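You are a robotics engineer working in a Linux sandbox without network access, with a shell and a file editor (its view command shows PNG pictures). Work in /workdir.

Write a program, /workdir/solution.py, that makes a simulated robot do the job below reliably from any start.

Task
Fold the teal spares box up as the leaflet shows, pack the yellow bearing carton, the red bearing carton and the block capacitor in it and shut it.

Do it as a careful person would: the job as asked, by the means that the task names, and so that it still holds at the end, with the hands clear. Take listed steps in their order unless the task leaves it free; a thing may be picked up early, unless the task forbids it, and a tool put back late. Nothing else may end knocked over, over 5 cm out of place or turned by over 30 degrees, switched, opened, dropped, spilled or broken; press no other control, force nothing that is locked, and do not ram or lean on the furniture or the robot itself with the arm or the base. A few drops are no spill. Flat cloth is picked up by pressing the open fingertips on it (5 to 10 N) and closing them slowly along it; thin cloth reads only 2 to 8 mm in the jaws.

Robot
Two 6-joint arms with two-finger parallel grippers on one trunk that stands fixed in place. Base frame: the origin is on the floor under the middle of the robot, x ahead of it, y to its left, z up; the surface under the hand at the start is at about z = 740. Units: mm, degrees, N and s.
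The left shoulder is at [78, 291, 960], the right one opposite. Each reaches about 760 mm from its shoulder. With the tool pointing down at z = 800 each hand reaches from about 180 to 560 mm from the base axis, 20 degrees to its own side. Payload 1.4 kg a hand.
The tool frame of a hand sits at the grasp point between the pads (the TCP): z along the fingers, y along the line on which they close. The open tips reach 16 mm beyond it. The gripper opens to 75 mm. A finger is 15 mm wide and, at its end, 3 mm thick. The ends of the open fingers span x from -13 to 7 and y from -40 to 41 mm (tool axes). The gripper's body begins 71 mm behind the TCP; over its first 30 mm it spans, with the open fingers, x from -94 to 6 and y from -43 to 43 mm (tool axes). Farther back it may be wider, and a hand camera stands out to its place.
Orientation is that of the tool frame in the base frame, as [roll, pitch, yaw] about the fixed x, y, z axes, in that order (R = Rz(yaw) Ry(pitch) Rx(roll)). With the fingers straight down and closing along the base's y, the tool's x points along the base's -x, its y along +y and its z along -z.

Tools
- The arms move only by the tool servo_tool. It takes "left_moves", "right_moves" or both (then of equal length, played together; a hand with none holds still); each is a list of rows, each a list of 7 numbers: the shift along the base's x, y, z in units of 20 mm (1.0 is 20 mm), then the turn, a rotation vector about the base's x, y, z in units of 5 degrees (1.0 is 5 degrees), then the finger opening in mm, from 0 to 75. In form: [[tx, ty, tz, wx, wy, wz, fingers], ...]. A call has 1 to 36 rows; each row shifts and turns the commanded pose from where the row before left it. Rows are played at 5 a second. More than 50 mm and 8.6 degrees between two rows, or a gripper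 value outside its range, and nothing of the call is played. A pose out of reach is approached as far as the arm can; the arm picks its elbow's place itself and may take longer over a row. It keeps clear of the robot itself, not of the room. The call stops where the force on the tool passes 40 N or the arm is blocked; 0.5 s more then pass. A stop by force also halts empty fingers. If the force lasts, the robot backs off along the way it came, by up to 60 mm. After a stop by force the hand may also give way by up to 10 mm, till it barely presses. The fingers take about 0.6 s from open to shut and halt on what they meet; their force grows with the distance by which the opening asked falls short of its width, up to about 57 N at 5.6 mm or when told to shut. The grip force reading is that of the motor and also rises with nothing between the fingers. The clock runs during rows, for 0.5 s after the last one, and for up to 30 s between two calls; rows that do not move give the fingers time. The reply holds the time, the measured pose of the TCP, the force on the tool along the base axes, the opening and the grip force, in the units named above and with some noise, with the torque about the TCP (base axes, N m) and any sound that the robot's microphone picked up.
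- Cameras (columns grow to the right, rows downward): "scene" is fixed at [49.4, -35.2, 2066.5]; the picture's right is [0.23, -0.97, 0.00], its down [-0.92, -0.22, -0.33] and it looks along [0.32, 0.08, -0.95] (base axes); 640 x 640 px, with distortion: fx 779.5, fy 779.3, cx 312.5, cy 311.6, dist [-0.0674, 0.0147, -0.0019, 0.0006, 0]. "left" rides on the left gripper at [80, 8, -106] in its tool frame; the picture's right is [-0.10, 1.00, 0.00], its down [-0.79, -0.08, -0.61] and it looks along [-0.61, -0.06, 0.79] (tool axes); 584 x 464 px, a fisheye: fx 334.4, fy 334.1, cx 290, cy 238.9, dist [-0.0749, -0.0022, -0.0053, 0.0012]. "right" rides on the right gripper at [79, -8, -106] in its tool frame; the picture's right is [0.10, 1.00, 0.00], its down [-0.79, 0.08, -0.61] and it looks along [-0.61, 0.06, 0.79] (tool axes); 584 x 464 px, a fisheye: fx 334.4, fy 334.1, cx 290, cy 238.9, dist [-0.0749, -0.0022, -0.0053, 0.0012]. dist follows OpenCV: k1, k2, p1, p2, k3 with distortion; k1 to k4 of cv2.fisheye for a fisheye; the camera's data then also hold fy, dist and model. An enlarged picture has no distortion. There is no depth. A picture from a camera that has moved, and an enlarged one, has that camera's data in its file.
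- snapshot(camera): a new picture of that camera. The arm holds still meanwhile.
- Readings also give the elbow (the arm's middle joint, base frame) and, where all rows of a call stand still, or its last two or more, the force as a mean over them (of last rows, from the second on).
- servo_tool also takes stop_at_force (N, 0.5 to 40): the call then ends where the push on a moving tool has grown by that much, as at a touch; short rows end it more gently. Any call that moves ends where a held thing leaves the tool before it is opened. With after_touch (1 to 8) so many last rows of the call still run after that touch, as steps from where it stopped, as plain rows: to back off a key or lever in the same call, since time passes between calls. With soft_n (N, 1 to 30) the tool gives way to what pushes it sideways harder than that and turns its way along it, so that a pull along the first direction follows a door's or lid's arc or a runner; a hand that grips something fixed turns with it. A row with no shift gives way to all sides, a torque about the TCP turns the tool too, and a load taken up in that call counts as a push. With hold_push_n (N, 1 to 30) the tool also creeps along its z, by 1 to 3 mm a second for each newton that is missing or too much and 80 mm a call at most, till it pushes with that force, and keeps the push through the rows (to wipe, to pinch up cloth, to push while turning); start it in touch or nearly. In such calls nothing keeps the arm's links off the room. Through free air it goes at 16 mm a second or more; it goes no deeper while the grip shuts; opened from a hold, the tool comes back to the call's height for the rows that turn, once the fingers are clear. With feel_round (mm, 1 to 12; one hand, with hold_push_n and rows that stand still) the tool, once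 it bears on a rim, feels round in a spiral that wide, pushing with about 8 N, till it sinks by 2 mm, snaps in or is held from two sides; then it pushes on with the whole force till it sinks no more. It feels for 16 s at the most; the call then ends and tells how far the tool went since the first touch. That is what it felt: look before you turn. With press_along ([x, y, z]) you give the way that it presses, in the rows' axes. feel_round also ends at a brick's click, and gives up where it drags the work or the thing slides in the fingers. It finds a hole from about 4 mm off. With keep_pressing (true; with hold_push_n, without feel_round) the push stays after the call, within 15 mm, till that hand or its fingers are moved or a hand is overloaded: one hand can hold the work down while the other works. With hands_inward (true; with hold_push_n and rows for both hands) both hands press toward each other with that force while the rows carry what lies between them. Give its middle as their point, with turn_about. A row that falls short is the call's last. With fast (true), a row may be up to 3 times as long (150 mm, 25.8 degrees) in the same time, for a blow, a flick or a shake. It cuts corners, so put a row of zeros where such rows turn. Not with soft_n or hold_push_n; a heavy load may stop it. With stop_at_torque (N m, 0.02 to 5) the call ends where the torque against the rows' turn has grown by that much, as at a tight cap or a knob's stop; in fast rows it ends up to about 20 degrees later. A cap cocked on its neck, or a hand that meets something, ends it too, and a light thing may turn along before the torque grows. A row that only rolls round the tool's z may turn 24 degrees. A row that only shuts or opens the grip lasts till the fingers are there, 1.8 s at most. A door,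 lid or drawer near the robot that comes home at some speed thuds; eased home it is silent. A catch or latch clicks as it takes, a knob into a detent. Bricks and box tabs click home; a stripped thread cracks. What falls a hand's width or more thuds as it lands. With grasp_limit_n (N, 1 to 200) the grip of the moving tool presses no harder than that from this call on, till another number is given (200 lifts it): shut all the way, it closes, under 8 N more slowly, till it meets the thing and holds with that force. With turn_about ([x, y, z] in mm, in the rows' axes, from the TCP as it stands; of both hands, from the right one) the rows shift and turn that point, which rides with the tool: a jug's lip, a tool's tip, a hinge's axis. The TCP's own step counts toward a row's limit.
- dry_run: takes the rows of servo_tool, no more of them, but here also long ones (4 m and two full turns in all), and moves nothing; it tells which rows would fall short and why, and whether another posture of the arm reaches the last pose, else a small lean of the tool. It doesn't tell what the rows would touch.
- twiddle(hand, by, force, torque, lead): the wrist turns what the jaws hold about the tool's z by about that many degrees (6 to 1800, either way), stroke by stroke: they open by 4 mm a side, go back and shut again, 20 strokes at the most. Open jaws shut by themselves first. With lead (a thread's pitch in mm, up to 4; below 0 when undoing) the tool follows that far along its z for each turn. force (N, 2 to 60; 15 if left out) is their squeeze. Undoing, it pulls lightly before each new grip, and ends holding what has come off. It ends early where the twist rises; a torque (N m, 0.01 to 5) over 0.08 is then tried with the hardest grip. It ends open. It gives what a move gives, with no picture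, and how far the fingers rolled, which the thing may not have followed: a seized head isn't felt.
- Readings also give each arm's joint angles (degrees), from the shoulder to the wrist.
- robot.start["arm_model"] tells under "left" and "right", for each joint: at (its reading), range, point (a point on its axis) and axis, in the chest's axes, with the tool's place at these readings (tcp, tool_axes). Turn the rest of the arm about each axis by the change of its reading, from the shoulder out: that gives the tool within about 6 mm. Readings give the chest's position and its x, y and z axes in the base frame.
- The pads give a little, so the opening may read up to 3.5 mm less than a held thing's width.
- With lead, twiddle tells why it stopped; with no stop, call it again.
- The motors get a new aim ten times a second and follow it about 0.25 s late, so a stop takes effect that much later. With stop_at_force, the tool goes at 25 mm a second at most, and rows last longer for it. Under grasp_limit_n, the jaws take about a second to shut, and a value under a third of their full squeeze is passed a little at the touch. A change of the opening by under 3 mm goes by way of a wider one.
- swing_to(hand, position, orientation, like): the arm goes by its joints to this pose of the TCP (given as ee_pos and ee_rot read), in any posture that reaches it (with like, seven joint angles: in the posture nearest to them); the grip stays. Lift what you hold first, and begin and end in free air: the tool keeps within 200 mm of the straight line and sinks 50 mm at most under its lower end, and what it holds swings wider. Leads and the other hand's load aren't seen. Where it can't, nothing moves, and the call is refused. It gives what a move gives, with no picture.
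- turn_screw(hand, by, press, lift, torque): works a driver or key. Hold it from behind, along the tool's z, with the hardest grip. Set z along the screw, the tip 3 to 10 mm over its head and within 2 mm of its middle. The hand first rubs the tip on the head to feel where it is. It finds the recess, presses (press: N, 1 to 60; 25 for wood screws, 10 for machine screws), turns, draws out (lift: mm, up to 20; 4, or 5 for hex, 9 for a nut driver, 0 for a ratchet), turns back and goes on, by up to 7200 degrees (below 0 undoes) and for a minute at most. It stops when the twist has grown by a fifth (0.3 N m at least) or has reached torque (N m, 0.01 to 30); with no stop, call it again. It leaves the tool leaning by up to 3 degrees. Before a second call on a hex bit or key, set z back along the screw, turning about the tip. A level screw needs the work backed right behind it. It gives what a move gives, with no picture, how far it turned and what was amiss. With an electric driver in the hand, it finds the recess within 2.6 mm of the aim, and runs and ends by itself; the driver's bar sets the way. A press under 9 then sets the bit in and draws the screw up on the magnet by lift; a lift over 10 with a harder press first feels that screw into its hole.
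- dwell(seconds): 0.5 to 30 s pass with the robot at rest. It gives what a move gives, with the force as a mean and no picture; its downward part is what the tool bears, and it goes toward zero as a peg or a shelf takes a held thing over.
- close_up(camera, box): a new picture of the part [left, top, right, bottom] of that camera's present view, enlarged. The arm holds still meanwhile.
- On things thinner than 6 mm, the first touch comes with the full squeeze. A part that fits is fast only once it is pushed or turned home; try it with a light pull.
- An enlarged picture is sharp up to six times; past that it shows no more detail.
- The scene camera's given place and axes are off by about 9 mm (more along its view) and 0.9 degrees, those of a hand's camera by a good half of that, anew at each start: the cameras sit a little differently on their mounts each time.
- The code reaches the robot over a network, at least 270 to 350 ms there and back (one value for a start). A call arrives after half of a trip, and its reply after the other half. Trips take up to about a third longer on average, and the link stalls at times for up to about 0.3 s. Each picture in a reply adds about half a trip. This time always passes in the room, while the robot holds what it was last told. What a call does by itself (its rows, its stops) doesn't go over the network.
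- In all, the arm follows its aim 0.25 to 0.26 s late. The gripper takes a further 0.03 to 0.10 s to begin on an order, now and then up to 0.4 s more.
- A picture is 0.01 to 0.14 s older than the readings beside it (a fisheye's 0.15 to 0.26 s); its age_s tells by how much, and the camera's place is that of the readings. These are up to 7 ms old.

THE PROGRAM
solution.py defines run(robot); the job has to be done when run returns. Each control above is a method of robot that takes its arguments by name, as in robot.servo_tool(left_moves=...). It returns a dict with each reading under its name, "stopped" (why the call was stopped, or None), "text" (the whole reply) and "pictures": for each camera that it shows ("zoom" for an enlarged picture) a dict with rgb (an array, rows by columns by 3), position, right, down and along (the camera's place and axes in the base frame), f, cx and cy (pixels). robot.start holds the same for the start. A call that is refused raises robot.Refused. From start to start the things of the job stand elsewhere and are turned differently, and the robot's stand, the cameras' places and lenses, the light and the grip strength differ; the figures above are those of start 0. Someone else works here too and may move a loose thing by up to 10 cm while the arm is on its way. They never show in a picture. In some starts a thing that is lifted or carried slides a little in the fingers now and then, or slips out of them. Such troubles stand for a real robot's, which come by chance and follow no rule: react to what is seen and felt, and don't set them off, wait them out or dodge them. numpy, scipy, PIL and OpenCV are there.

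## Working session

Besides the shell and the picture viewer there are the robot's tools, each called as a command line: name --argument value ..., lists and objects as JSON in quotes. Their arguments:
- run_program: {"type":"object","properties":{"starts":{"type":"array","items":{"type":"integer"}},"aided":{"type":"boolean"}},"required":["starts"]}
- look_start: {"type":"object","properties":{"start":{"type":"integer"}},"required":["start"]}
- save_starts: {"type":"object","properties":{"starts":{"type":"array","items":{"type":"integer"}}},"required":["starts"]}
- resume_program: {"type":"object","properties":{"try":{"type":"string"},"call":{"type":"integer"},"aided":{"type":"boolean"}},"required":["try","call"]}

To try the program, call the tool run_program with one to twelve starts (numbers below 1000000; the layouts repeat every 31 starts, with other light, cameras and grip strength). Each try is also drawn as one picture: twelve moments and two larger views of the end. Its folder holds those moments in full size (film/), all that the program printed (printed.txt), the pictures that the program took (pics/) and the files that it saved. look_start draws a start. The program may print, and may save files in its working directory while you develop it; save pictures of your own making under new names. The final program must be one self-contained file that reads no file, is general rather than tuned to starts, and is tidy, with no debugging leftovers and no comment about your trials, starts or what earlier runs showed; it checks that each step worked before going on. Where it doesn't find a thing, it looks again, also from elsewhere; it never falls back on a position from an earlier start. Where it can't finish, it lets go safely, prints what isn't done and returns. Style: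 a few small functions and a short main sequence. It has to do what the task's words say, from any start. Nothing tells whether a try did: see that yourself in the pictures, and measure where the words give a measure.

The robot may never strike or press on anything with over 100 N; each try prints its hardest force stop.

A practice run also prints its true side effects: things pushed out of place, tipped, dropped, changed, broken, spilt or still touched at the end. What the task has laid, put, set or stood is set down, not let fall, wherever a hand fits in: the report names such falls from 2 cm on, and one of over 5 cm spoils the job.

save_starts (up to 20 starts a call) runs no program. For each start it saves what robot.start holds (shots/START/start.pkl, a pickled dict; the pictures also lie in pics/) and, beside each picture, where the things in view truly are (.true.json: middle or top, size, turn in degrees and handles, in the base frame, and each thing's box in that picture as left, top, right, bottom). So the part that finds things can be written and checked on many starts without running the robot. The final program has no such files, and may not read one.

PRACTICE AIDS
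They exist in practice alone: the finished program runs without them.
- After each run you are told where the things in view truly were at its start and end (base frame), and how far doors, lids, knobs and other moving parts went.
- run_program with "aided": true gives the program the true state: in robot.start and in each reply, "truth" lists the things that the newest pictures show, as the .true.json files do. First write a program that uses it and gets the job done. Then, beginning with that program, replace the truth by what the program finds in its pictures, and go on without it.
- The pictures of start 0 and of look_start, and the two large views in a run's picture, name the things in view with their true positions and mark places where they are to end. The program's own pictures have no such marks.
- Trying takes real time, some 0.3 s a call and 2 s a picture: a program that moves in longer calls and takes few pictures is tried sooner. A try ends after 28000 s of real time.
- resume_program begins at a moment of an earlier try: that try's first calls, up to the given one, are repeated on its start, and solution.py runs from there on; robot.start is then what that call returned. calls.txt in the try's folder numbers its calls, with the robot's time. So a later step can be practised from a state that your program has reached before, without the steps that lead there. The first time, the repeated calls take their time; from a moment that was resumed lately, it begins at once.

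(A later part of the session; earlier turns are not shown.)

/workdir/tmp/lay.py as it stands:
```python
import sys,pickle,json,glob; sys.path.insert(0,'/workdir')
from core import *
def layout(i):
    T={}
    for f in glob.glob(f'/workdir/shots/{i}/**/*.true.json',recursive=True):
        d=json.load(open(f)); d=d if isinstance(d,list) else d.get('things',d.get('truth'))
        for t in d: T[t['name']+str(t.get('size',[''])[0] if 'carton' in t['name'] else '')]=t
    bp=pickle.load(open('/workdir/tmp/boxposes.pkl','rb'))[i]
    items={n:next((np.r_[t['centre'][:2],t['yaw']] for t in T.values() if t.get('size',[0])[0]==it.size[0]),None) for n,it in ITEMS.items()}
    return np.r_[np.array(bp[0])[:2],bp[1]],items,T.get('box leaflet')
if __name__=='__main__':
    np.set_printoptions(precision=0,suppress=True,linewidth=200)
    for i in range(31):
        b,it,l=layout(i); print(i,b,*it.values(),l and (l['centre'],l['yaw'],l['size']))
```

```bash
cd /workdir && cat sh.py && ./sh.py 042_start137 392 | cut -c1-230
```

```text
#!/usr/bin/env python3
"""sh.py run_start from [to] [-l]: compact view of out.txt"""
import sys,re
L=open(f'runs/{sys.argv[1]}/out.txt').read().splitlines(); a=[x for x in sys.argv[2:] if x[0]!='-']
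def at(k): 
    if k.isdigit(): return next((i for i,l in enumerate(L) if l.split()[:1] and l.split()[0].isdigit() and int(l.split()[0])>=int(k)),len(L))
    return next((i for i,l in enumerate(L) if l.endswith('===== '+k)),len(L))
i=at(a[0]) if a else 0; j=at(a[1])+1 if len(a)>1 else len(L); prev={}; out=[]
for l in L[i:j]:
    if re.search(r'look [lr]  |film',l) and '-l' not in sys.argv: continue
    if l.startswith(' '):
        continue
    if 'sweep' in l and out: out[-1]+=' S'+'/'.join(l.split()[3:]); continue
    l=re.sub(r' \d+s +\.?','',l,count=1); l=l.replace('-0 ','0 ').replace('-0]','0]').replace(' w0','')
    if 'look' not in l:
        def same(m):
            k,v=m.group(1),m.group(2)
            if prev.get(k)==v: return ''
            prev[k]=v; return m.group(0)
        l=re.sub(r' (\w+)=(-?\d+)',same,l); l=re.sub(r' (box)(\(.*?\))',same,l)
        l=re.sub(r' ([lr])(\[[^]]*\] e\[[^]]*\])',same,l)
    out.append(re.sub(' +',' ',l)[:230])
print('\n'.join(out))
392 r[9 0 171] e[-1 0 -3] w70 F[-1 0 -1] l[-70 5 26] e[1 6 0] w9 F[1 0 -4] box(366,90,1,-81,t0) lf=62 iw=99 fw=90 wt=81 lfe=90 rfe=90 lid=23 rlw=93 ls=89 llw=93 rs=90 
393 l[-184 4 66] e[1 4 -6] w28 box(366,86,0,-83,t0) iw=98 bw=90 
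394 r[-40 1 104] e[-1 1 -1] w70 F[0 0 -2] box(366,85,0,-83,t0) lid=72 
395look r 142 0.5 [14] [363.3 83.2 -83.6] off [-1.2 -0.2 0.5 2.4 -0.5 1.1] fw=87 wt=77 iw=100 bw=88 lid=73 flap=61 ls=88 lfe=90 lbe=89 lw=92 rs=90 rfe=90 rbe=89 rw=92
396 r[21 -4 75] e[0 -4 -4] F[0 0 -3] box(366,86,0,-83,t0) lid=75 bw=87 rbe=90 lbe=90 
397 r[60 -3 69] e[0 -3 -3] w72 F[0 0 -3] box(365,87,0,-84,t0) lid=73 lf=61 
398 r[55 -5 56] e[5 -5 -6] w62 F[0 0 -3] box(366,87,0,-84,t0) bw=86 lid=75 
399 l[-90 5 89] e[0 5 -4] lid=74 
400 r[55 -5 56] e[4 -5 -6] w62 F[0 0 -3] 
400steer [-4.5 5.1 5.7]
401 r[53 -5 56] e[6 -9 -10] w62 F[0 0 -3] bw=88 lid=73 
401steer [-3.0 5.1 5.5]
402 r[53 -3 58] e[9 -11 -12] w62 F[0 0 -3] bw=90 lid=70 
402steer [-2.4 2.7 3.7]
403look l 152 0.7 [7] [366.5 81.9 -84.7] off [-1.3 -0.3 -0.6 -0.1 -1.9 0.5] fw=88 wt=77 iw=100 bw=88 lid=71 flap=61 ls=88 lfe=90 lbe=89 lw=92 rs=89 rfe=90 rbe=89 rw=92
404 r[51 -4 63] e[9 -13 -15] w62 F[0 0 -3] lid=65 
404steer [0.2 1.5 2.8]
405 r[51 -1 66] e[9 -12 -14] w62 F[0 0 -3] lid=63 
405steer [-0.2 -1.1 -0.4]
406look l 146 1.4 [13] [366.3 82.3 -84.4] off [-1.3 -0.3 -0.6 0.1 -1.8 0.4] fw=89 wt=76 iw=100 bw=87 lid=65 flap=61 ls=88 lfe=90 lbe=89 lw=92 rs=90 rfe=90 rbe=89 rw=93
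407 l[-78 2 90] e[-9 2 -10] r[52 -1 66] e[9 -11 -14] w62 F[0 0 -3] box(366,88,0,-84,t0) lf=68 lid=62 bw=89 
407steer [8.7 -1.7 9.8] [-0.3 -1.4 -0.8]
408 l[-74 3 94] e[-8 4 -10] r[51 -1 69] e[9 -10 -10] w62 F[0 0 -3] box(367,88,0,-84,t0) lf=74 lid=60 bw=88 
408steer [4.5 -3.0 6.2] [0.1 -1.6 -3.2]
409 l[-74 3 96] e[-12 7 -12] r[51 0 68] e[8 -8 -8] w62 F[0 0 -3] lid=57 bw=90 
409steer [4.7 -2.9 3.9] [1.0 -1.8 -2.6]
410 l[-70 3 93] e[-14 10 -15] F[0 0 -1] r[50 -1 68] e[7 -6 -5] w62 F[0 0 -3] lf=82 lid=56 
410steer [2.8 -3.1 2.8] [1.4 -1.6 -2.7]
411 l[-66 2 96] e[-13 12 -15] F[0 0 -1] r[51 -1 70] e[6 -5 -1] w62 F[0 0 -3] box(367,89,0,-83,t0) lf=88 lid=54 
411steer [-1.5 -1.7 0.1] [1.1 -1.2 -4.5]
412 l[-67 1 95] e[-12 13 -16] F[0 0 -1] r[50 -1 68] e[4 -4 2] w62 F[0 0 -3] box(367,90,0,-83,t0) lid=55 
412steer [-0.5 -1.2 1.0] [1.6 -1.5 -2.9]
413 l[-63 1 91] e[-11 14 -17] F[2 0 -2] r[49 -1 68] e[1 -2 4] w62 F[-2 0 -3] box(366,90,0,-83,t0) lf=96 
413steer [-1.6 -1.2 1.1] [2.5 -1.5 -2.4]
414 l[-64 0 91] e[-10 14 -18] F[2 0 -2] r[49 -1 68] e[-1 -1 6] w62 F[-2 0 -3] 
414steer [-0.8 -0.1 1.1] [2.8 -1.5 -2.2]
415 l[-64 0 92] e[-10 14 -18] F[2 0 -2] r[49 -1 68] e[-4 1 8] w62 F[-2 0 -3] box(366,91,0,-83,t0) lf=95 lid=54 
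415steer [-0.3 0.0 0.2] [2.8 -1.7 -2.0]
416 l[-58 -1 91] e[-6 13 -17] F[3 0 -2] r[48 -1 68] e[-8 2 11] w62 F[-3 0 -3] box(365,91,0,-82,t0) lf=105 
416steer [-3.3 0.9 -1.4] [3.5 -1.2 -2.4]
417 l[-59 -1 89] e[-4 13 -17] F[3 0 -2] r[48 -1 67] e[-11 3 13] w62 F[-3 0 -3] 
417steer [-2.2 0.9 -0.1] [3.6 -1.3 -2.0]
418 l[-62 -1 90] e[-4 12 -16] F[3 0 -2] r[49 -1 67] e[-14 5 14] w62 F[-3 0 -3] lf=99 lid=57 bw=88 
418steer [0.1 1.0 -0.7] [2.4 -1.4 -1.5]
419 l[-48 -1 91] e[4 10 -11] F[6 0 -2] r[48 -1 69] e[-17 6 18] w62 F[-6 0 -3] box(364,92,0,-81,t0) lf=120 lid=52 bw=90 
419steer [-8.2 1.4 -4.8] [3.4 -1.0 -3.4]
420 l[-48 -1 89] e[7 10 -9] F[6 0 -2] r[48 -1 68] e[-20 7 20] w62 F[-6 0 -3] lf=121 lid=54 
420steer [-7.7 0.8 -2.9] [3.1 -1.3 -2.3]
421 l[-51 -1 87] e[9 9 -8] F[6 0 -2] r[51 -1 66] e[-21 8 21] w62 F[-6 0 -3] lf=114 lid=59 bw=86 
421steer [-5.5 0.9 -0.9] [0.7 -1.3 -1.0]
422 l[-56 -1 74] e[11 8 -7] F[6 0 -1] r[48 -1 64] e[-23 9 22] w62 F[-6 0 -3] lf=112 lid=64 bw=87 
423 l[-59 -1 57] e[10 8 -5] F[6 0 -1] r[44 -2 61] e[-26 9 22] w62 F[-6 0 -3] lf=116 lid=68 bw=90 
423high 3.2
424 l[-66 1 49] e[-2 1 -6] r[48 -1 61] e[-1 1 1] w62 F[0 0 -3] box(365,92,0,-82,t0) lf=101 lid=78 bw=86 rbe=89 lbe=89 
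425 l[-61 6 84] e[-17 6 -2] box(366,91,0,-83,t0) lf=89 
426 l[-56 3 60] e[-15 3 -10] r[51 -1 57] e[3 1 1] w62 F[0 0 -2] box(368,86,0,-84,t0) lf=102 wt=82 iw=97 fw=89 lid=82 
427 l[-55 3 48] e[-13 3 -13] F[0 0 -2] r[51 -1 54] e[4 1 1] w62 F[0 0 -2] box(368,85,0,-84,t0) lf=104 fw=90 bw=87 lid=86 
428 l[-54 4 47] e[-11 4 -10] F[0 0 -2] r[51 -1 55] e[4 1 2] w62 F[0 0 -2] box(368,85,0,-85,t0) lf=107 lid=87 rlw=92 
429 r[54 2 114] e[3 3 2] w62 box(368,84,0,-85,t0) llw=92 
430 l[-54 8 109] e[0 4 -7] box(369,79,0,-85,t0) lf=92 lid=81 fw=89 bw=86 
431 l[-212 -10 138] e[-1 6 -7] w75 r[369 -70 147] e[2 3 2] w75 rs=89 
433look l 197 3.7 [22 22 27] [366.9 81.0 -84.0] off [-1.2 -0.2 -0.5 0.2 -2.2 0.6] fw=91 wt=76 iw=100 bw=90 lid=91 flap=87 ls=88 lfe=90 lbe=89 lw=92 rs=91 rfe=90 rbe=87 rw=93
433===== lid
433ALL DONE
434 l[-215 -4 131] e[0 7 -7] w75 r[367 -71 217] e[1 2 2] w75 
435 l[-212 -10 139] e[-1 5 -6] w75 r[364 -72 146] e[-1 3 1] w75 
```

```bash
cd /workdir && ./sh.py 042_start143 386 | cut -c1-200 | grep -v steer; echo; ./sh.py 042_start146 378 427 | cut -c1-200 | grep -v steer
```

```text
386 l[-189 -3 73] e[1 -2 0] w28 box(357,83,0,-82,t0) lf=55 lid=21 rlw=92 llw=95 wt=87 fw=89 iw=92 lfe=90 rfe=90 bw=88 rbe=90 
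387 r[-38 -1 103] e[1 -1 -2] w70 F[0 0 -2] box(357,82,0,-82,t0) lid=71 rs=89 ls=89 
388look r 137 0.6 [16] [358.3 77.9 -82.6] off [-1.1 -0.0 0.4 1.7 0.8 1.9] fw=87 wt=77 iw=100 bw=90 lid=70 flap=54 ls=89 lfe=90 lbe=88 lw=95 rs=90 rfe=90 rbe=89 rw=92
389 r[22 -5 74] e[2 -5 -5] F[0 0 -3] box(356,85,0,-82,t0) lid=72 bw=89 lbe=90 
390 r[63 -5 68] e[3 -5 -4] w72 F[0 0 -3] box(354,94,0,-83,t0) lid=66 
391 r[57 -6 55] e[6 -6 -7] w62 F[0 0 -3] bw=87 lid=67 
392 l[-91 0 95] e[0 0 2] lf=58 
393 r[57 -6 55] e[6 -6 -6] w62 F[0 0 -3] 
394 r[56 -7 55] e[9 -11 -11] w62 F[0 0 -3] lf=57 bw=88 
395 r[53 -3 56] e[10 -12 -13] w62 F[0 0 -3] lf=56 bw=89 lid=66 
396look l 133 0.9 [11] [355.5 89.9 -83.4] off [-0.7 -0.1 -1.0 1.2 -0.6 3.8] fw=87 wt=77 iw=100 bw=88 lid=67 flap=54 ls=89 lfe=90 lbe=88 lw=95 rs=90 rfe=90 rbe=89 rw=91
397 l[-69 0 104] e[1 0 2] r[64 2 59] e[11 -12 -14] w62 F[0 0 -3] lf=57 bw=88 lid=65 
398 l[-70 1 104] e[1 0 3] r[62 4 62] e[10 -10 -14] w62 F[0 0 -3] 
399 l[-68 0 96] e[1 -1 1] F[0 0 -1] r[61 5 63] e[9 -9 -12] w62 F[0 0 -3] lf=59 bw=86 lid=71 
400 l[-68 -1 97] e[1 -2 0] F[0 0 -1] r[63 1 59] e[9 -10 -14] w62 F[0 0 -3] 
401 l[-68 0 98] e[1 -1 1] F[0 0 -1] r[63 1 61] e[9 -11 -14] w62 F[0 0 -3] box(355,94,0,-83,t0) bw=85 lid=70 
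402 l[-62 3 93] e[4 2 0] F[2 0 -2] r[59 2 65] e[5 -11 -11] w62 F[-2 0 -3] box(356,89,0,-84,t0) lf=65 lid=72 rbe=89 lbe=89 
403 l[-64 2 92] e[5 3 -1] F[2 0 -2] r[60 5 65] e[2 -8 -7] w62 F[-2 0 -3] 
404 l[-66 0 93] e[4 3 -1] F[2 0 -2] r[61 2 62] e[1 -8 -6] w62 F[-2 0 -3] box(356,88,0,-84,t0) lid=71 
405 l[-60 -1 90] e[5 2 -1] F[4 0 -2] r[59 1 62] e[-3 -9 -6] w62 F[-4 0 -3] lf=74 
406 l[-61 -1 88] e[6 1 -2] F[4 0 -2] r[61 3 63] e[-5 -9 -4] w62 F[-4 0 -3] lid=72 
407 l[-61 -1 90] e[7 1 -1] F[4 0 -2] r[61 1 62] e[-7 -10 -4] w62 F[-4 0 -3] lf=72 lid=71 
408 l[-52 0 89] e[11 1 2] F[6 0 -2] r[62 2 63] e[-8 -10 -2] w62 F[-6 0 -3] box(356,87,0,-84,t0) lf=92 lid=70 bw=84 
409 l[-54 0 87] e[13 1 3] F[6 0 -2] r[61 1 62] e[-9 -12 -1] w62 F[-6 0 -3] lf=91 lid=71 
410 l[-56 0 85] e[13 2 2] F[6 0 -2] r[62 2 61] e[-10 -12 -1] w62 F[-6 0 -3] lf=86 lid=72 bw=85 
411 l[-58 0 75] e[14 1 5] F[6 0 -1] r[59 2 59] e[-12 -12 0] w62 F[-6 0 -3] box(356,86,0,-84,t0) lf=87 lid=75 
412 l[-60 0 65] e[14 1 13] F[6 0 -1] r[58 3 61] e[-13 -11 5] w62 F[-6 0 -3] lf=88 lid=76 bw=86 
412high 10.4
413 l[-52 0 88] e[15 1 5] F[6 0 -1] r[62 5 63] e[-10 -9 0] w62 F[-6 0 -3] box(357,86,0,-84,t0) lf=92 lid=70 bw=84 
414 l[-53 0 87] e[17 1 7] F[6 0 -1] r[62 4 63] e[-11 -7 2] w62 F[-6 0 -3] lf=91 
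415 l[-53 1 85] e[17 2 7] F[6 0 -1] r[62 4 62] e[-11 -5 2] w62 F[-6 0 -3] 
416 l[-57 0 71] e[17 1 6] F[6 0 -1] r[60 1 59] e[-12 -8 2] w62 F[-6 0 -3] box(356,85,0,-84,t0) lf=89 lid=76 bw=85 
417 l[-61 -1 55] e[15 0 9] F[6 0 0] r[56 2 60] e[-16 -7 6] w62 F[-6 0 -3] lf=96 lid=72 bw=90 lbe=90 rbe=90 
417high 1.4
418 l[-62 1 57] e[2 1 2] r[56 1 61] e[-5 -1 6] w62 F[0 0 -3] lf=94 lid=74 bw=89 
419 l[-46 1 91] e[-3 1 5] lf=89 lid=78 bw=86 rbe=89 lbe=89 
420 l[-46 1 90] e[-5 1 21] r[59 1 60] e[-1 -1 9] w62 F[0 0 -2] llw=94 
421 l[-46 1 89] e[-4 1 28] F[0 0 -2] r[59 1 62] e[-1 -1 13] w62 F[0 0 -2] wt=89 iw=90 rlw=91 
422 l[-47 1 89] e[-4 1 33] F[0 0 -2] r[60 1 63] e[0 -1 15] w62 F[0 0 -2] wt=90 iw=89 
423 r[59 0 109] e[-1 -1 2] w62 wt=91 
424 l[-43 2 120] e[3 1 4] box(356,84,0,-84,t0) wt=90 
425 l[-201 -2 144] e[0 1 -1] w75 r[375 -70 145] e[1 -1 0] w75 
427look l 207 4.9 [27 27 29] [355.0 89.6 -83.5] off [-0.6 -0.0 -0.7 1.2 -1.2 3.9] fw=88 wt=77 iw=100 bw=89 lid=91 flap=87 ls=89 lfe=90 lbe=87 lw=95 rs=89 rfe=90 rbe=88 rw=92
427===== lid
427ALL DONE
428 l[-204 -3 142] e[0 0 -1] w75 r[376 -69 217] e[1 0 2] w75 
429 l[-201 -2 144] e[0 0 -1] w75 r[375 -68 145] e[0 0 0] w75 

378 r[9 -5 171] e[-1 -5 -4] w70 F[-1 0 -1] l[-72 2 26] e[-1 2 -1] w8 F[1 0 -4] box(358,71,1,-85,t0) lf=62 iw=94 fw=90 wt=87 lfe=90 rfe=90 lid=22 rlw=95 ls=89 llw=95 rs=89 
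379 l[-184 4 71] e[0 0 -2] w28 box(358,71,0,-86,t0) wt=86 fw=89 iw=93 bw=88 rbe=90 
380 r[-38 -2 103] e[1 -2 -1] w70 F[0 0 -2] lid=70 
381look r 153 2.9 [52] [357.2 78.8 -83.4] off [2.0 -1.0 0.7 -1.9 2.4 4.7] fw=86 wt=77 iw=100 bw=89 lid=70 flap=61 ls=89 lfe=90 lbe=89 lw=95 rs=89 rfe=90 rbe=88 rw=96
382 r[21 -6 75] e[0 -6 -4] F[0 0 -3] box(356,73,0,-86,t0) lid=72 bw=89 lbe=90 
383 r[59 -6 68] e[-1 -6 -4] w72 F[0 0 -3] box(356,77,0,-87,t0) bw=88 
384 r[55 -9 56] e[5 -9 -6] w62 F[0 0 -3] bw=85 lid=73 rbe=89 lbe=89 
385 l[-91 3 94] e[0 3 1] bw=86 
386 w62 F[0 0 -3] 
387 r[53 -8 55] e[6 -12 -11] w62 F[0 0 -3] bw=88 lid=72 
388 r[51 -6 56] e[7 -15 -13] w62 F[0 0 -3] bw=90 lid=68 rbe=90 lbe=90 
389look l 151 0.7 [7] [357.3 84.2 -84.5] off [2.0 0.3 -1.1 3.2 -0.5 0.2] fw=86 wt=77 iw=100 bw=87 lid=70 flap=61 ls=89 lfe=90 lbe=89 lw=95 rs=89 rfe=90 rbe=88 rw=96
390 r[58 -2 61] e[8 -16 -16] w62 F[0 0 -3] lid=64 
391 r[58 2 65] e[8 -14 -15] w62 F[0 0 -3] box(357,78,0,-86,t0) bw=89 lid=61 
392look l 119 0.6 [6] [357.9 85.3 -83.9] off [1.9 0.3 -1.1 3.3 -0.4 0.2] fw=87 wt=77 iw=100 bw=86 lid=64 flap=61 ls=89 lfe=90 lbe=89 lw=95 rs=90 rfe=90 rbe=88 rw=95
393 r[57 2 65] e[8 -13 -12] w62 F[0 0 -3] bw=90 
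394 r[56 2 63] e[7 -10 -10] w62 F[0 0 -3] lid=63 
395 r[56 2 63] e[6 -7 -9] w62 F[0 0 -3] lf=61 
396look l 130 0.3 [3] [358.0 85.4 -83.9] off [1.9 0.3 -1.1 3.3 -0.3 0.2] fw=87 wt=77 iw=100 bw=86 lid=66 flap=61 ls=89 lfe=90 lbe=89 lw=95 rs=90 rfe=90 rbe=88 rw=95
397 l[-78 0 94] e[-9 0 -5] r[57 1 64] e[7 -5 -6] w62 F[0 0 -3] lf=68 bw=89 lid=62 
398 l[-77 0 97] e[-12 -1 -7] r[56 2 64] e[6 -2 -3] w62 F[0 0 -3] lf=71 bw=90 lid=60 
399 l[-74 0 99] e[-13 -1 -8] r[56 1 65] e[5 0 1] w61 F[0 0 -3] lf=74 lid=57 
400 l[-70 1 93] e[-15 0 -11] F[0 0 0] r[56 2 65] e[4 3 5] w61 F[0 0 -3] box(358,79,0,-86,t0) lf=84 
401 l[-65 0 95] e[-13 0 -11] F[0 0 0] r[55 1 61] e[3 5 5] w62 F[0 0 -3] box(358,79,0,-87,t0) bw=89 lid=64 
402 l[-60 2 103] e[-5 1 -4] F[0 0 0] r[57 -3 54] e[3 3 -2] w62 F[0 0 -3] lf=63 bw=87 lid=73 
403 l[-56 3 97] e[0 4 -3] F[2 0 -2] r[57 -8 54] e[3 -5 -6] w62 F[-2 0 -3] box(357,79,0,-87,t0) lf=62 bw=88 
404 l[-58 1 93] e[3 6 -2] F[2 0 -2] r[57 -9 56] e[3 -10 -9] w62 F[-2 0 -3] lid=76 
405 l[-62 -1 92] e[3 5 -3] F[2 0 -2] r[56 -6 59] e[3 -11 -9] w62 F[-2 0 -3] box(357,78,0,-87,t0) lid=75 
406 l[-59 -2 92] e[5 4 0] F[3 0 -2] r[51 -3 65] e[-2 -11 -5] w62 F[-3 0 -3] lid=76 bw=86 
407 l[-60 -1 89] e[6 3 -1] F[3 0 -2] r[52 0 62] e[-6 -11 -4] w62 F[-3 0 -3] lid=78 rbe=89 lbe=89 
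408 l[-61 -1 89] e[6 2 -2] F[3 0 -2] r[57 -1 59] e[-5 -11 -6] w62 F[-3 0 -3] 
409 l[-56 1 90] e[7 3 2] F[6 0 -2] r[53 -3 61] e[-9 -13 -6] w62 F[-6 0 -3] box(359,75,0,-88,t0) 
410 l[-54 2 86] e[9 5 2] F[6 0 -2] r[57 -3 61] e[-9 -15 -7] w62 F[-6 0 -3] box(359,73,0,-88,t0) lid=79 
411 l[-55 2 86] e[11 7 2] F[6 0 -2] r[57 -3 62] e[-8 -17 -6] w61 F[-6 0 -3] box(359,72,0,-88,t0) 
412 l[-58 2 75] e[12 9 4] F[6 0 -1] r[54 -1 60] e[-10 -17 -4] w62 F[-6 0 -3] box(360,72,0,-87,t0) lid=83 bw=87 
413 l[-59 1 63] e[13 8 11] F[6 0 -1] r[53 -1 56] e[-11 -17 -4] w62 F[-6 0 -3] lf=40 lid=88 
413high 9.2
414 l[-53 1 88] e[11 8 4] F[6 0 -1] r[57 -1 62] e[-8 -17 -5] w62 F[-6 0 -3] lf=53 bw=86 lid=79 
415 l[-53 1 87] e[12 9 5] F[6 0 -1] r[57 -1 61] e[-8 -16 -4] w62 F[-6 0 -3] lf=54 
416 l[-56 0 73] e[12 8 5] F[6 0 -1] r[56 -1 59] e[-8 -16 -4] w62 F[-6 0 -3] box(359,71,0,-87,t0) bw=87 lid=84 rlw=94 
417 l[-57 0 63] e[13 7 13] F[6 0 0] r[54 -1 56] e[-9 -16 -4] w62 F[-6 0 -3] box(359,70,0,-87,t0) lf=37 lid=88 
417high 8.7
418 l[-46 -1 87] e[17 6 6] F[6 0 -1] r[51 2 65] e[-14 -13 -1] w61 F[-6 0 -3] box(359,78,0,-86,t0) lf=49 bw=88 lid=77 rbe=90 lbe=90 
419 l[-47 0 87] e[19 6 8] F[6 0 -1] r[52 1 63] e[-17 -12 1] w62 F[-6 0 -3] 
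420 l[-51 1 85] e[19 7 8] F[6 0 -1] r[55 -1 62] e[-18 -12 2] w62 F[-6 0 -3] bw=89 lid=78 
421 l[-54 0 71] e[20 7 8] F[6 0 0] r[52 2 63] e[-21 -9 6] w62 F[-6 0 -3] lid=83 llw=94 
422 l[-54 0 62] e[22 7 17] F[6 0 1] r[49 3 58] e[-24 -8 5] w62 F[-6 0 -3] lf=31 bw=87 lid=89 
422high 8.6
423 l[-47 -1 86] e[22 6 10] F[6 0 0] r[57 -2 62] e[-18 -13 2] w62 F[-6 0 -3] lf=49 bw=86 lid=80 rbe=89 lbe=89 
424 l[-49 0 85] e[22 6 10] F[6 0 0] r[57 -1 61] e[-17 -13 3] w62 F[-6 0 -3] 
425 l[-53 0 72] e[21 6 9] F[6 0 1] r[53 2 61] e[-21 -10 5] w62 F[-6 0 -3] bw=88 lid=85 
426 l[-52 -1 63] e[23 5 18] F[6 0 1] r[49 4 57] e[-24 -8 5] w62 F[-6 0 -3] lf=32 bw=87 lid=89 
426high 9.0
426TROUBLE the flap would not go inside (130, 0.3, [3])
```

```bash
cd /workdir && ./sh.py 042_start146 426 448 | cut -c1-220 | grep -v steer; echo; ./sh.py 042_start147 378 430 | cut -c1-200 | grep -v steer
```

```text
426 l[-52 -1 63] e[23 5 18] F[6 0 1] r[49 4 57] e[-24 -8 5] w62 F[-6 0 -3] box(359,78,0,-86,t0) wt=86 lf=32 bw=87 iw=93 lid=89 fw=89 lbe=89 rfe=90 rbe=89 lfe=90 llw=94 
426high 9.0
426TROUBLE the flap would not go inside (130, 0.3, [3])
428 l[-50 1 87] e[2 2 2] w12 r[49 2 214] e[-1 -2 -1] w74 box(360,79,0,-86,t0) lf=49 lid=80 rlw=94 ls=89 rs=89 
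429 l[-208 -5 145] e[-2 1 0] w75 r[370 -70 145] e[0 -3 0] w74 lf=51 lid=52 
431look l 198 0.8 [25 62 40 62] [357.9 86.2 -83.7] off [1.8 0.4 -1.1 3.5 0.1 0.6] fw=87 wt=77 iw=100 bw=58 lid=43 flap=56 ls=88 lfe=96 lbe=89 lw=96 rs=90 rfe=100 rbe=88 rw=95
431AGAIN
432 r[280 -2 72] e[-2 -2 0] w39 l[-71 4 78] e[-3 4 1] w40 
433look l 127 1.8 [30] [357.4 86.0 -84.0] off [1.9 0.4 -1.1 3.2 -0.1 0.6] fw=86 wt=77 iw=100 bw=55 lid=46 flap=54 ls=88 lfe=96 lbe=89 lw=96 rs=88 rfe=99 rbe=90 rw=95
434 l[-71 1 26] e[-3 1 0] w40 bw=50 
435 l[-69 2 26] e[-1 2 -1] w9 F[0 0 -4] box(361,78,1,-85,t0) iw=94 fw=90 bw=49 
436look r 114 3.6 [18 18 25] [357.4 85.7 -83.6] off [2.0 -1.0 0.8 -2.0 2.5 4.7] fw=86 wt=78 iw=100 bw=53 lid=47 flap=53 ls=89 lfe=96 lbe=89 lw=96 rs=88 rfe=99 rbe=89 rw=95
437 r[97 -1 173] e[-1 -1 1] w70 l[-70 4 25] e[-1 3 -1] w9 F[0 0 -4] lid=51 
438 r[60 -3 186] e[-7 -3 5] w70 F[-1 0 0] l[-69 3 25] e[-1 3 -2] w9 F[1 0 -4]  S10/12/1.0
439 r[28 -3 189] e[-4 -3 4] w70 F[-1 0 0] w9 F[1 0 -4] lid=54  S21/21/0.9
440 r[8 -5 172] e[-2 -5 -3] w70 F[-1 0 -1] l[-70 4 25] e[-2 4 -1] w9 F[0 0 -4] box(362,79,1,-86,t0) lid=60 
441 l[-184 2 72] e[-2 1 0] w28 box(361,78,0,-86,t0) fw=89 iw=93 rbe=92 
442 r[-48 12 140] e[-9 12 35] w70 F[0 0 -1] box(372,144,0,-90,t0) lf=58 lid=61 rlw=93 llw=93 rbe=103 bw=64 
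443TROUBLE the box does not show as expected (9, 212.8, [599, 599, 191, 46, 10, 62])
445 l[-184 5 84] e[-1 3 -1] w40 r[-47 12 215] e[1 -1 0] w74 lf=62 lid=53 
446 l[-207 -2 145] e[-1 3 0] w75 r[372 -70 145] e[2 -1 0] w74 
448look l 215 0.8 [147 141 30 62 56 62] [370.5 152.4 -88.0] off [1.9 0.4 -0.9 3.1 -0.0 0.4] fw=87 wt=77 iw=100 bw=54 lid=52 flap=60 ls=89 lfe=98 lbe=89 lw=95 rs=89 rfe=99 rbe=89 rw=93

378 l[-185 -1 72] e[-1 -3 -1] w27 box(364,80,0,-85,t0) lf=62 lid=24 rlw=94 llw=96 wt=81 fw=90 iw=98 lfe=90 rfe=90 bw=88 rbe=90 
379 r[-40 -1 101] e[-1 -1 -3] w70 F[0 0 -2] box(365,80,0,-85,t0) lid=73 rs=90 ls=89 
380look r 152 3.1 [47 49 51] [356.0 86.8 -83.2] off [0.7 -0.8 1.2 0.3 -0.3 0.6] fw=86 wt=77 iw=100 bw=90 lid=73 flap=62 ls=89 lfe=90 lbe=88 lw=96 rs=90 rfe=90 rbe=89 rw=94
381 r[21 -5 71] e[0 -5 -8] F[0 0 -3] box(364,82,0,-85,t0) lid=78 lbe=90 
382 r[60 -5 66] e[0 -5 -7] w73 F[0 0 -3] box(364,84,0,-85,t0) lid=76 
383 r[54 -7 53] e[4 -7 -9] w62 F[0 0 -3] box(364,83,0,-85,t0) bw=86 lid=77 lbe=89 
384 l[-91 -1 93] e[-1 -1 0] 
385 r[54 -7 53] e[4 -7 -8] w62 F[0 0 -3] 
386 r[52 -6 52] e[5 -10 -13] w62 F[0 0 -3] bw=89 lid=76 lbe=90 
387 r[52 -2 55] e[7 -11 -14] w62 F[0 0 -3] box(364,84,0,-85,t0) bw=90 lid=73 
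388look l 148 0.9 [11] [359.1 89.7 -82.6] off [1.1 0.3 -0.8 4.2 -2.3 -0.2] fw=87 wt=77 iw=100 bw=88 lid=73 flap=61 ls=89 lfe=90 lbe=88 lw=96 rs=88 rfe=90 rbe=89 rw=96
389 r[55 -5 61] e[7 -13 -17] w62 F[0 0 -3] lid=66 
390 r[56 -4 65] e[7 -12 -17] w62 F[0 0 -3] bw=89 lid=64 
391look l 125 0.6 [8] [358.0 90.3 -83.0] off [1.1 0.3 -0.8 4.3 -2.3 -0.3] fw=87 wt=77 iw=100 bw=87 lid=66 flap=61 ls=89 lfe=90 lbe=88 lw=96 rs=90 rfe=90 rbe=88 rw=95
392 l[-70 0 101] e[-1 0 1] r[57 -2 65] e[7 -12 -17] w62 F[0 0 -3] lf=64 bw=88 
393 l[-67 1 96] e[0 1 0] F[0 0 0] r[56 0 67] e[7 -10 -15] w62 F[0 0 -3] lf=67 lid=70 bw=84 lbe=89 
394 l[-67 1 94] e[0 1 -1] F[0 0 0] r[57 -3 64] e[8 -10 -17] w62 F[0 0 -3] lf=69 rbe=89 
395 l[-67 0 95] e[-1 1 -2] F[0 0 0] r[56 -3 65] e[7 -10 -17] w62 F[0 0 -3] 
396 l[-63 0 91] e[1 1 -2] F[2 0 -2] r[53 -2 68] e[4 -10 -15] w62 F[-2 0 -3] box(364,83,0,-85,t0) lf=77 
397 l[-64 -1 92] e[2 0 -3] F[2 0 -2] r[54 -2 67] e[2 -9 -13] w62 F[-2 0 -3] 
398 l[-65 -1 92] e[2 -1 -3] F[2 0 -2] r[56 -3 66] e[2 -9 -13] w62 F[-2 0 -3] 
399 l[-60 0 90] e[3 0 -2] F[3 0 -2] r[54 -3 66] e[0 -9 -13] w62 F[-3 0 -3] lf=85 lid=69 
400 l[-60 0 90] e[4 0 -2] F[3 0 -2] r[54 -4 66] e[-3 -11 -12] w62 F[-3 0 -3] 
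401 l[-61 0 89] e[4 0 -2] F[3 0 -2] r[56 -3 67] e[-3 -11 -11] w62 F[-3 0 -3] box(364,82,0,-85,t0) lf=86 lid=70 
402 l[-52 0 88] e[8 0 0] F[6 0 -2] r[54 -4 67] e[-5 -12 -11] w62 F[-6 0 -3] lf=103 lid=68 
403 l[-54 0 86] e[11 0 0] F[6 0 -2] r[55 -4 67] e[-6 -14 -10] w62 F[-6 0 -3] 
404 l[-55 0 86] e[11 0 -1] F[6 0 -2] r[55 -3 67] e[-8 -14 -8] w62 F[-6 0 -3] lf=101 lid=67 
405 l[-58 1 76] e[13 1 2] F[6 0 -1] r[51 1 68] e[-11 -10 -4] w62 F[-6 0 -3] box(365,83,0,-85,t0) lf=103 bw=86 
406 l[-59 0 60] e[14 1 5] F[6 0 -1] r[46 3 67] e[-15 -9 -2] w62 F[-6 0 -3] lf=108 lid=71 bw=88 lbe=90 rbe=90 
406high 5.7
407 l[-63 0 54] e[1 0 0] r[49 3 64] e[-5 6 4] w62 F[0 0 -3] lf=96 lid=76 bw=86 lbe=89 rbe=89 
408 l[-57 0 85] e[-13 0 -1] box(365,82,0,-84,t0) lf=66 lid=79 
409 l[-59 -1 69] e[-17 -1 0] r[50 3 64] e[-3 6 8] w62 F[0 0 -2] box(364,81,0,-84,t0) lf=54 lid=85 bw=87 llw=95 
410 l[-59 -1 63] e[-16 -1 1] F[0 0 -2] r[49 3 62] e[-3 6 8] w62 F[0 0 -2] box(364,80,0,-84,t0) lf=33 lid=89 llw=94 
411 l[-59 -1 61] e[-16 -1 5] F[0 0 -2] r[49 3 61] e[-3 6 8] w62 F[0 0 -2] lf=28 
412 r[47 6 113] e[-2 3 0] w62 box(365,74,0,-84,t0) rlw=93 
413 l[-54 -1 115] e[-2 0 -1] box(365,73,0,-84,t0) lf=50 lid=66 bw=84 
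414 l[-203 -6 145] e[-1 -2 0] w75 r[374 -74 143] e[0 0 -2] w75 rs=89 lf=51 lid=53 
416look l 172 2.4 [31 76 10 62] [358.7 87.6 -82.6] off [1.3 0.3 -0.9 4.4 -2.6 -0.3] fw=89 wt=77 iw=100 bw=79 lid=12 flap=62 ls=88 lfe=90 lbe=88 lw=96 rs=90 rfe=90 rbe=88 rw=95
416AGAIN
417 r[280 -1 70] e[-1 -1 -2] w40 l[-68 1 77] e[0 1 -1] w40 
418look l 148 1.9 [29] [357.3 84.7 -82.6] off [1.7 0.5 -0.7 4.3 -2.6 -0.2] fw=89 wt=76 iw=100 bw=80 lid=11 flap=62 ls=89 lfe=90 lbe=89 lw=96 rs=89 rfe=90 rbe=88 rw=95
419 l[-68 -1 26] e[0 -1 -1] w40 bw=52 
420 l[-67 1 24] e[1 1 -2] w9 F[0 0 -4] box(367,72,1,-83,t0) wt=82 lbe=88 bw=50 
421look r 114 5.7 [41 41 39] [353.2 64.2 -81.9] off [0.8 -0.7 1.3 0.3 -0.0 0.5] fw=89 wt=75 iw=100 bw=78 lid=15 flap=62 ls=89 lfe=90 lbe=88 lw=96 rs=89 rfe=90 rbe=88 rw=94
422 r[95 0 171] e[-2 0 -1] w70 l[-88 8 25] e[0 1 -2] w9 F[0 0 -4] box(366,73,0,-84,t0) lid=52 
423 r[56 0 185] e[-8 0 3] w70 F[-1 0 0] l[-87 8 25] e[0 1 -2] w9 F[1 0 -4] box(366,73,1,-84,t0)  S11/14/1.0
424 r[27 0 186] e[-6 0 1] w70 F[-1 0 0] w9 F[1 0 -4]  S21/21/0.9
425 r[7 -1 172] e[-3 -1 -3] w70 F[-1 0 -1] l[-88 9 25] e[0 1 -2] w9 F[0 0 -4] lid=57 rlw=92 
426 l[-202 8 72] e[-1 -1 -1] w27 box(366,73,0,-84,t0) lid=58 fw=89 iw=97 rbe=92 
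427 r[-46 14 130] e[-8 14 26] w70 F[0 0 -1] box(375,131,0,-87,t0) lf=74 lid=62 rbe=100 bw=62 
428look r 113 1.9 [656 602 53 76 56 62] [364.3 136.8 -85.5] off [0.8 -0.7 1.3 0.1 0.1 0.3] fw=89 wt=76 iw=100 bw=62 lid=63 flap=74 ls=89 lfe=90 lbe=88 lw=96 rs=88 rfe=83 rbe=88 rw=94
428TROUBLE the box is not where it was (113, 1.9, [656, 602, 53, 76, 56, 62])
430 l[-133 -23 83] e[-2 -1 -2] w40 r[23 -4 212] e[-1 1 -3] w75 lf=60 lid=53 
```

```bash
cd /workdir && cat tmp/sim3.py; sed -n 1,60p tmp/sim1.py; ls runs/042_start147 | head -30; cat lk.py
```

```text
"""offline: clearance per step with observed joint offsets"""
from sim1 import *
O=np.load('/workdir/tmp/offs.npy'); rng=np.random.default_rng(1); R={}
for k in eval(sys.argv[1]):
    i=k%31; c=make(i); c.items=pickle.load(open(f'/workdir/tmp/s1_{i}.pkl','rb'))[2]; c.box.state[:12]=O[k%len(O)]
    for a in c.arms.values(): a.restart()
    c.travel(**HOMES); c.box.expect_place(STATIONS[0]+rng.uniform(-1,1,3)*[12,12,5]); c.robot.log=[]
    ff=core.fold_front
    def front(cell,*a): cell.clicks=2; ff(cell,*a)
    core.fold_front=front
    for _,fn,n in STEPS[1:]:
        c.robot.log=[]; c.worst=[99,99]
        try: fn(c,n)
        except Trouble as e: print(k,n,'FAIL',e)
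        R.setdefault(n,[]).append(c.worst)
        for l in c.robot.log:
            if l.startswith('move') and float(l.split('[')[0].split()[-1])<-20: print(k,n,l)
    core.fold_front=ff
for n,v in R.items(): v=np.array(v); print(f'{n:22s}','clear',v[:,0].round().astype(int),'margin',v[:,1].round().astype(int))
"""offline: kinematic run of the first part on all layouts"""
import sys,pickle,time; sys.path.insert(0,'/workdir'); sys.path.insert(0,'/workdir/tmp')
from spy import *
import core
from lay import layout
class Fake:
    class Refused(Exception): pass
    def __init__(s,start): s.start=start; s.log=[]; s.variant=0
    def say(s,*a): s.log.append(' '.join(f(x,0) if isinstance(x,np.ndarray) else f'{x:.0f}' if isinstance(x,float) else str(x) for x in a))
    def __getattr__(s,k): return lambda *a,**kw: None
def make(i):
    st=pickle.load(open(f'/workdir/shots/{i}/start.pkl','rb')); r=Fake(st); c=Cell(r); b,items,_=layout(i)
    c.box.expect_place(b); c.items={k:v.astype(float) for k,v in items.items()}; c.worst=[99,99]; c.rows=0; c.trace=[]
    def play(routes,grip=200):
        cl=[];cf=[]
        for ways in side_by_side(routes):
            for h,w in ways.items():
                a=c.arms[h]; c.rows+=len(a.rows(w))/len(ways); a.joints=a.wanted+a.flex; a.width=w.width if w.width>0 or c.carrier!=h else 40; cf.append(joint_margins(h,[w.pose])[0])
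            cl.append(clearance(*[solve(h,c.arms[h].command@np.linalg.inv(TCP)) for h in HANDS]))
        c.worst=[min(c.worst[0],min(cl)),min(c.worst[1],min(cf))]; c.rows+=5
        if min(cl)<12 or min(cf)<2: r.say('  !! clear',min(cl),'margin',min(cf),*[c.arms[h].way.pose[:3,3] for h in routes],*[c.arms[h].wanted for h in routes])
    c.play=play; c.look=lambda *a,**k:None; c.settle=lambda a:None
    return c
core.spot_item=lambda cell,name,hand: True
if __name__=='__main__':
  for i in eval(sys.argv[1]):
    c=make(i); t=time.time(); start=c.box.place; items=dict(c.items)
    c.travel(**HOMES); c.robot.log=[]
    try: bring(c,0)
    except Trouble as e: c.robot.say('FAIL',e)
    print(i,start,f'worst {c.worst[0]:.0f} {c.worst[1]:.0f} {c.rows/5:.0f}s cpu {time.time()-t:.0f}'); print('\n'.join('    '+l for l in c.robot.log))
    pickle.dump((start,items,c.items),open(f'/workdir/tmp/s1_{i}.pkl','wb'))
calls.txt
ck_block_capacitor.pkl
ck_box.pkl
ck_flap.pkl
ck_front_wall.pkl
ck_left_back_ear.pkl
ck_left_front_ear.pkl
ck_left_side.pkl
ck_left_wing.pkl
ck_red.pkl
ck_right_back_ear.pkl
ck_right_front_ear.pkl
ck_right_side.pkl
ck_right_wing.pkl
ck_yellow.pkl
film
film.png
log.pkl
out.txt
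pics
printed.txt
solution.py
#!/usr/bin/env python3
"""lk.py RUN:n ... : replay looks and draw them (green found, red wrong, yellow neither)"""
import sys,pickle; sys.path.insert(0,'/workdir')
from spy import *
from types import SimpleNamespace as NS
import functools,glob
@functools.cache
def looks(run): return [{**l,'run':run} for l in pickle.load(open(glob.glob(f'/workdir/runs/{run.replace("_","_start")}/log.pkl')[0],'rb'))[0]]
def old_guesses(l):
    tr=true_angles(l); names=[n for _,_,n in STEPS]; last=1
    for i,n in enumerate(names):
        if n in NAMES and (abs(tr.get(n,0))>14 or l['state'][14+NAMES.index(n)]>14 or (n=='lid' and tr.get('back wall',0)>10) or (n=='front wall' and tr.get('inner wall',0)>5)): last=i
    return [g for n in names[:last+1] for g in likely_angles(n)]
def load(l):
    pic=dict(l['pic']); pic['rgb']=cv2.imdecode(pic['rgb'],1)
    arms={h:NS(name=h,lens=l['lens'],mount=l['mount']) for h in HANDS}; T=Tracker(arms); T.state[:]=l['state']; T.cover=l['cover'].copy(); T.guesses=l.get('likely') or old_guesses(l)
    if 'likely' not in l:
        tr=true_angles(l); pic=balanced(pic,gains(l['run'],l['hand']))
        if tr.get('flap',0)>40: T.expect_angle('flap',64,4)
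        if tr.get('front wall',0)>80:
            for n,a in zip(STRIP,(89,80,100)): T.expect_angle(n,a,2)
    return T,arms[l['hand']],View(pic)
@functools.cache
def gains(run,c):
    import json
    r='/workdir/runs/'+run.replace("_","_start"); return colour_gains({**json.load(open(f'{r}/pics/000_{c}.json')),'rgb':cv2.imread(f'{r}/pics/000_{c}.png')[...,::-1]})
def true_angles(l):
    o={}
    for t in l['truth'].values():
        if 'now' in t: o[t['name'][16:].replace('lid wing','wing').replace('lid flap','flap')]=t['now']
    return o
def draw(T,arm,view,state,text=''):
    eye=T.eye(arm,view,state); im=(255*(view.picture['rgb'][...,::-1]/255)**0.7).astype('u1').copy()
    _,px,ac=view.rim(state[12:],eye); found=view.edges(px,ac,3)[1]; r,w=view.compare(state[12:],eye); im[w]=(255,0,255)
    for p,a in zip(px,found): cv2.circle(im,tuple(map(int,p)),1,(0,255,0) if a else (0,255,255),-1)
    cv2.putText(im,f'{text} {found.sum()} {w.sum()}',(4,16),0,.5,(255,255,255)); return im
def sheet(ims,cols=3):
    while len(ims)%cols: ims.append(ims[0]*0)
    cv2.imwrite('/workdir/tmp/a.png',np.vstack([np.hstack(ims[k:k+cols]) for k in range(0,len(ims),cols)]))
if __name__=='__main__':
    ims=[]
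    for a in sys.argv[1:]:
        run,n=a.split(':'); l=min(looks(run),key=lambda l:abs(l['n']-int(n))); T,arm,view=load(l)
        try: T.update(arm,view); ok='ok'
        except Trouble: ok='REJ'
        st=T.best.state; tr=true_angles(l)
        print(run,l['n'],l['hand'],ok,T.last,f(st[12:15],0),' '.join(f"{short(n)}={st[14+i]:.0f}/{tr.get(n,np.nan):.0f}" for i,n in enumerate(NAMES) if i and (abs(st[14+i]-tr.get(n,st[14+i]))>4)))
        ims.append(draw(T,arm,view,st,f'{run}:{l["n"]}'))
    sheet(ims,min(3,len(ims)))
```

```bash
cd /workdir && ./lk.py 042_137:433 042_143:427 042_147:416 042_136:416 042_146:431 042_147:421
```

```text
042_137 433 left ok (197, 3.7, [22, 22, 27]) [367 81 -84] wt=76/82 lid=91/81 flap=87/92
042_143 427 left ok (207, 4.9, [27, 27, 29]) [355 90 -83] wt=77/90 iw=100/89 lid=91/78
042_147 416 left ok (172, 2.4, [31, 76, 10, 62]) [359 88 -83] wt=77/81 bw=79/84 lid=12/53 flap=62/51
042_136 416 left ok (266, 2.7, [13]) [353 88 -84] wt=77/81
042_146 431 left ok (198, 0.8, [25, 62, 40, 62]) [358 86 -84] wt=77/86 iw=100/93 bw=58/87 lid=43/52 flap=56/51 lfe=96/90 rfe=100/90
042_147 421 right ok (114, 5.7, [41, 41, 39]) [353 64 -82] wt=75/82 bw=78/50 lid=15/53 flap=62/51
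```

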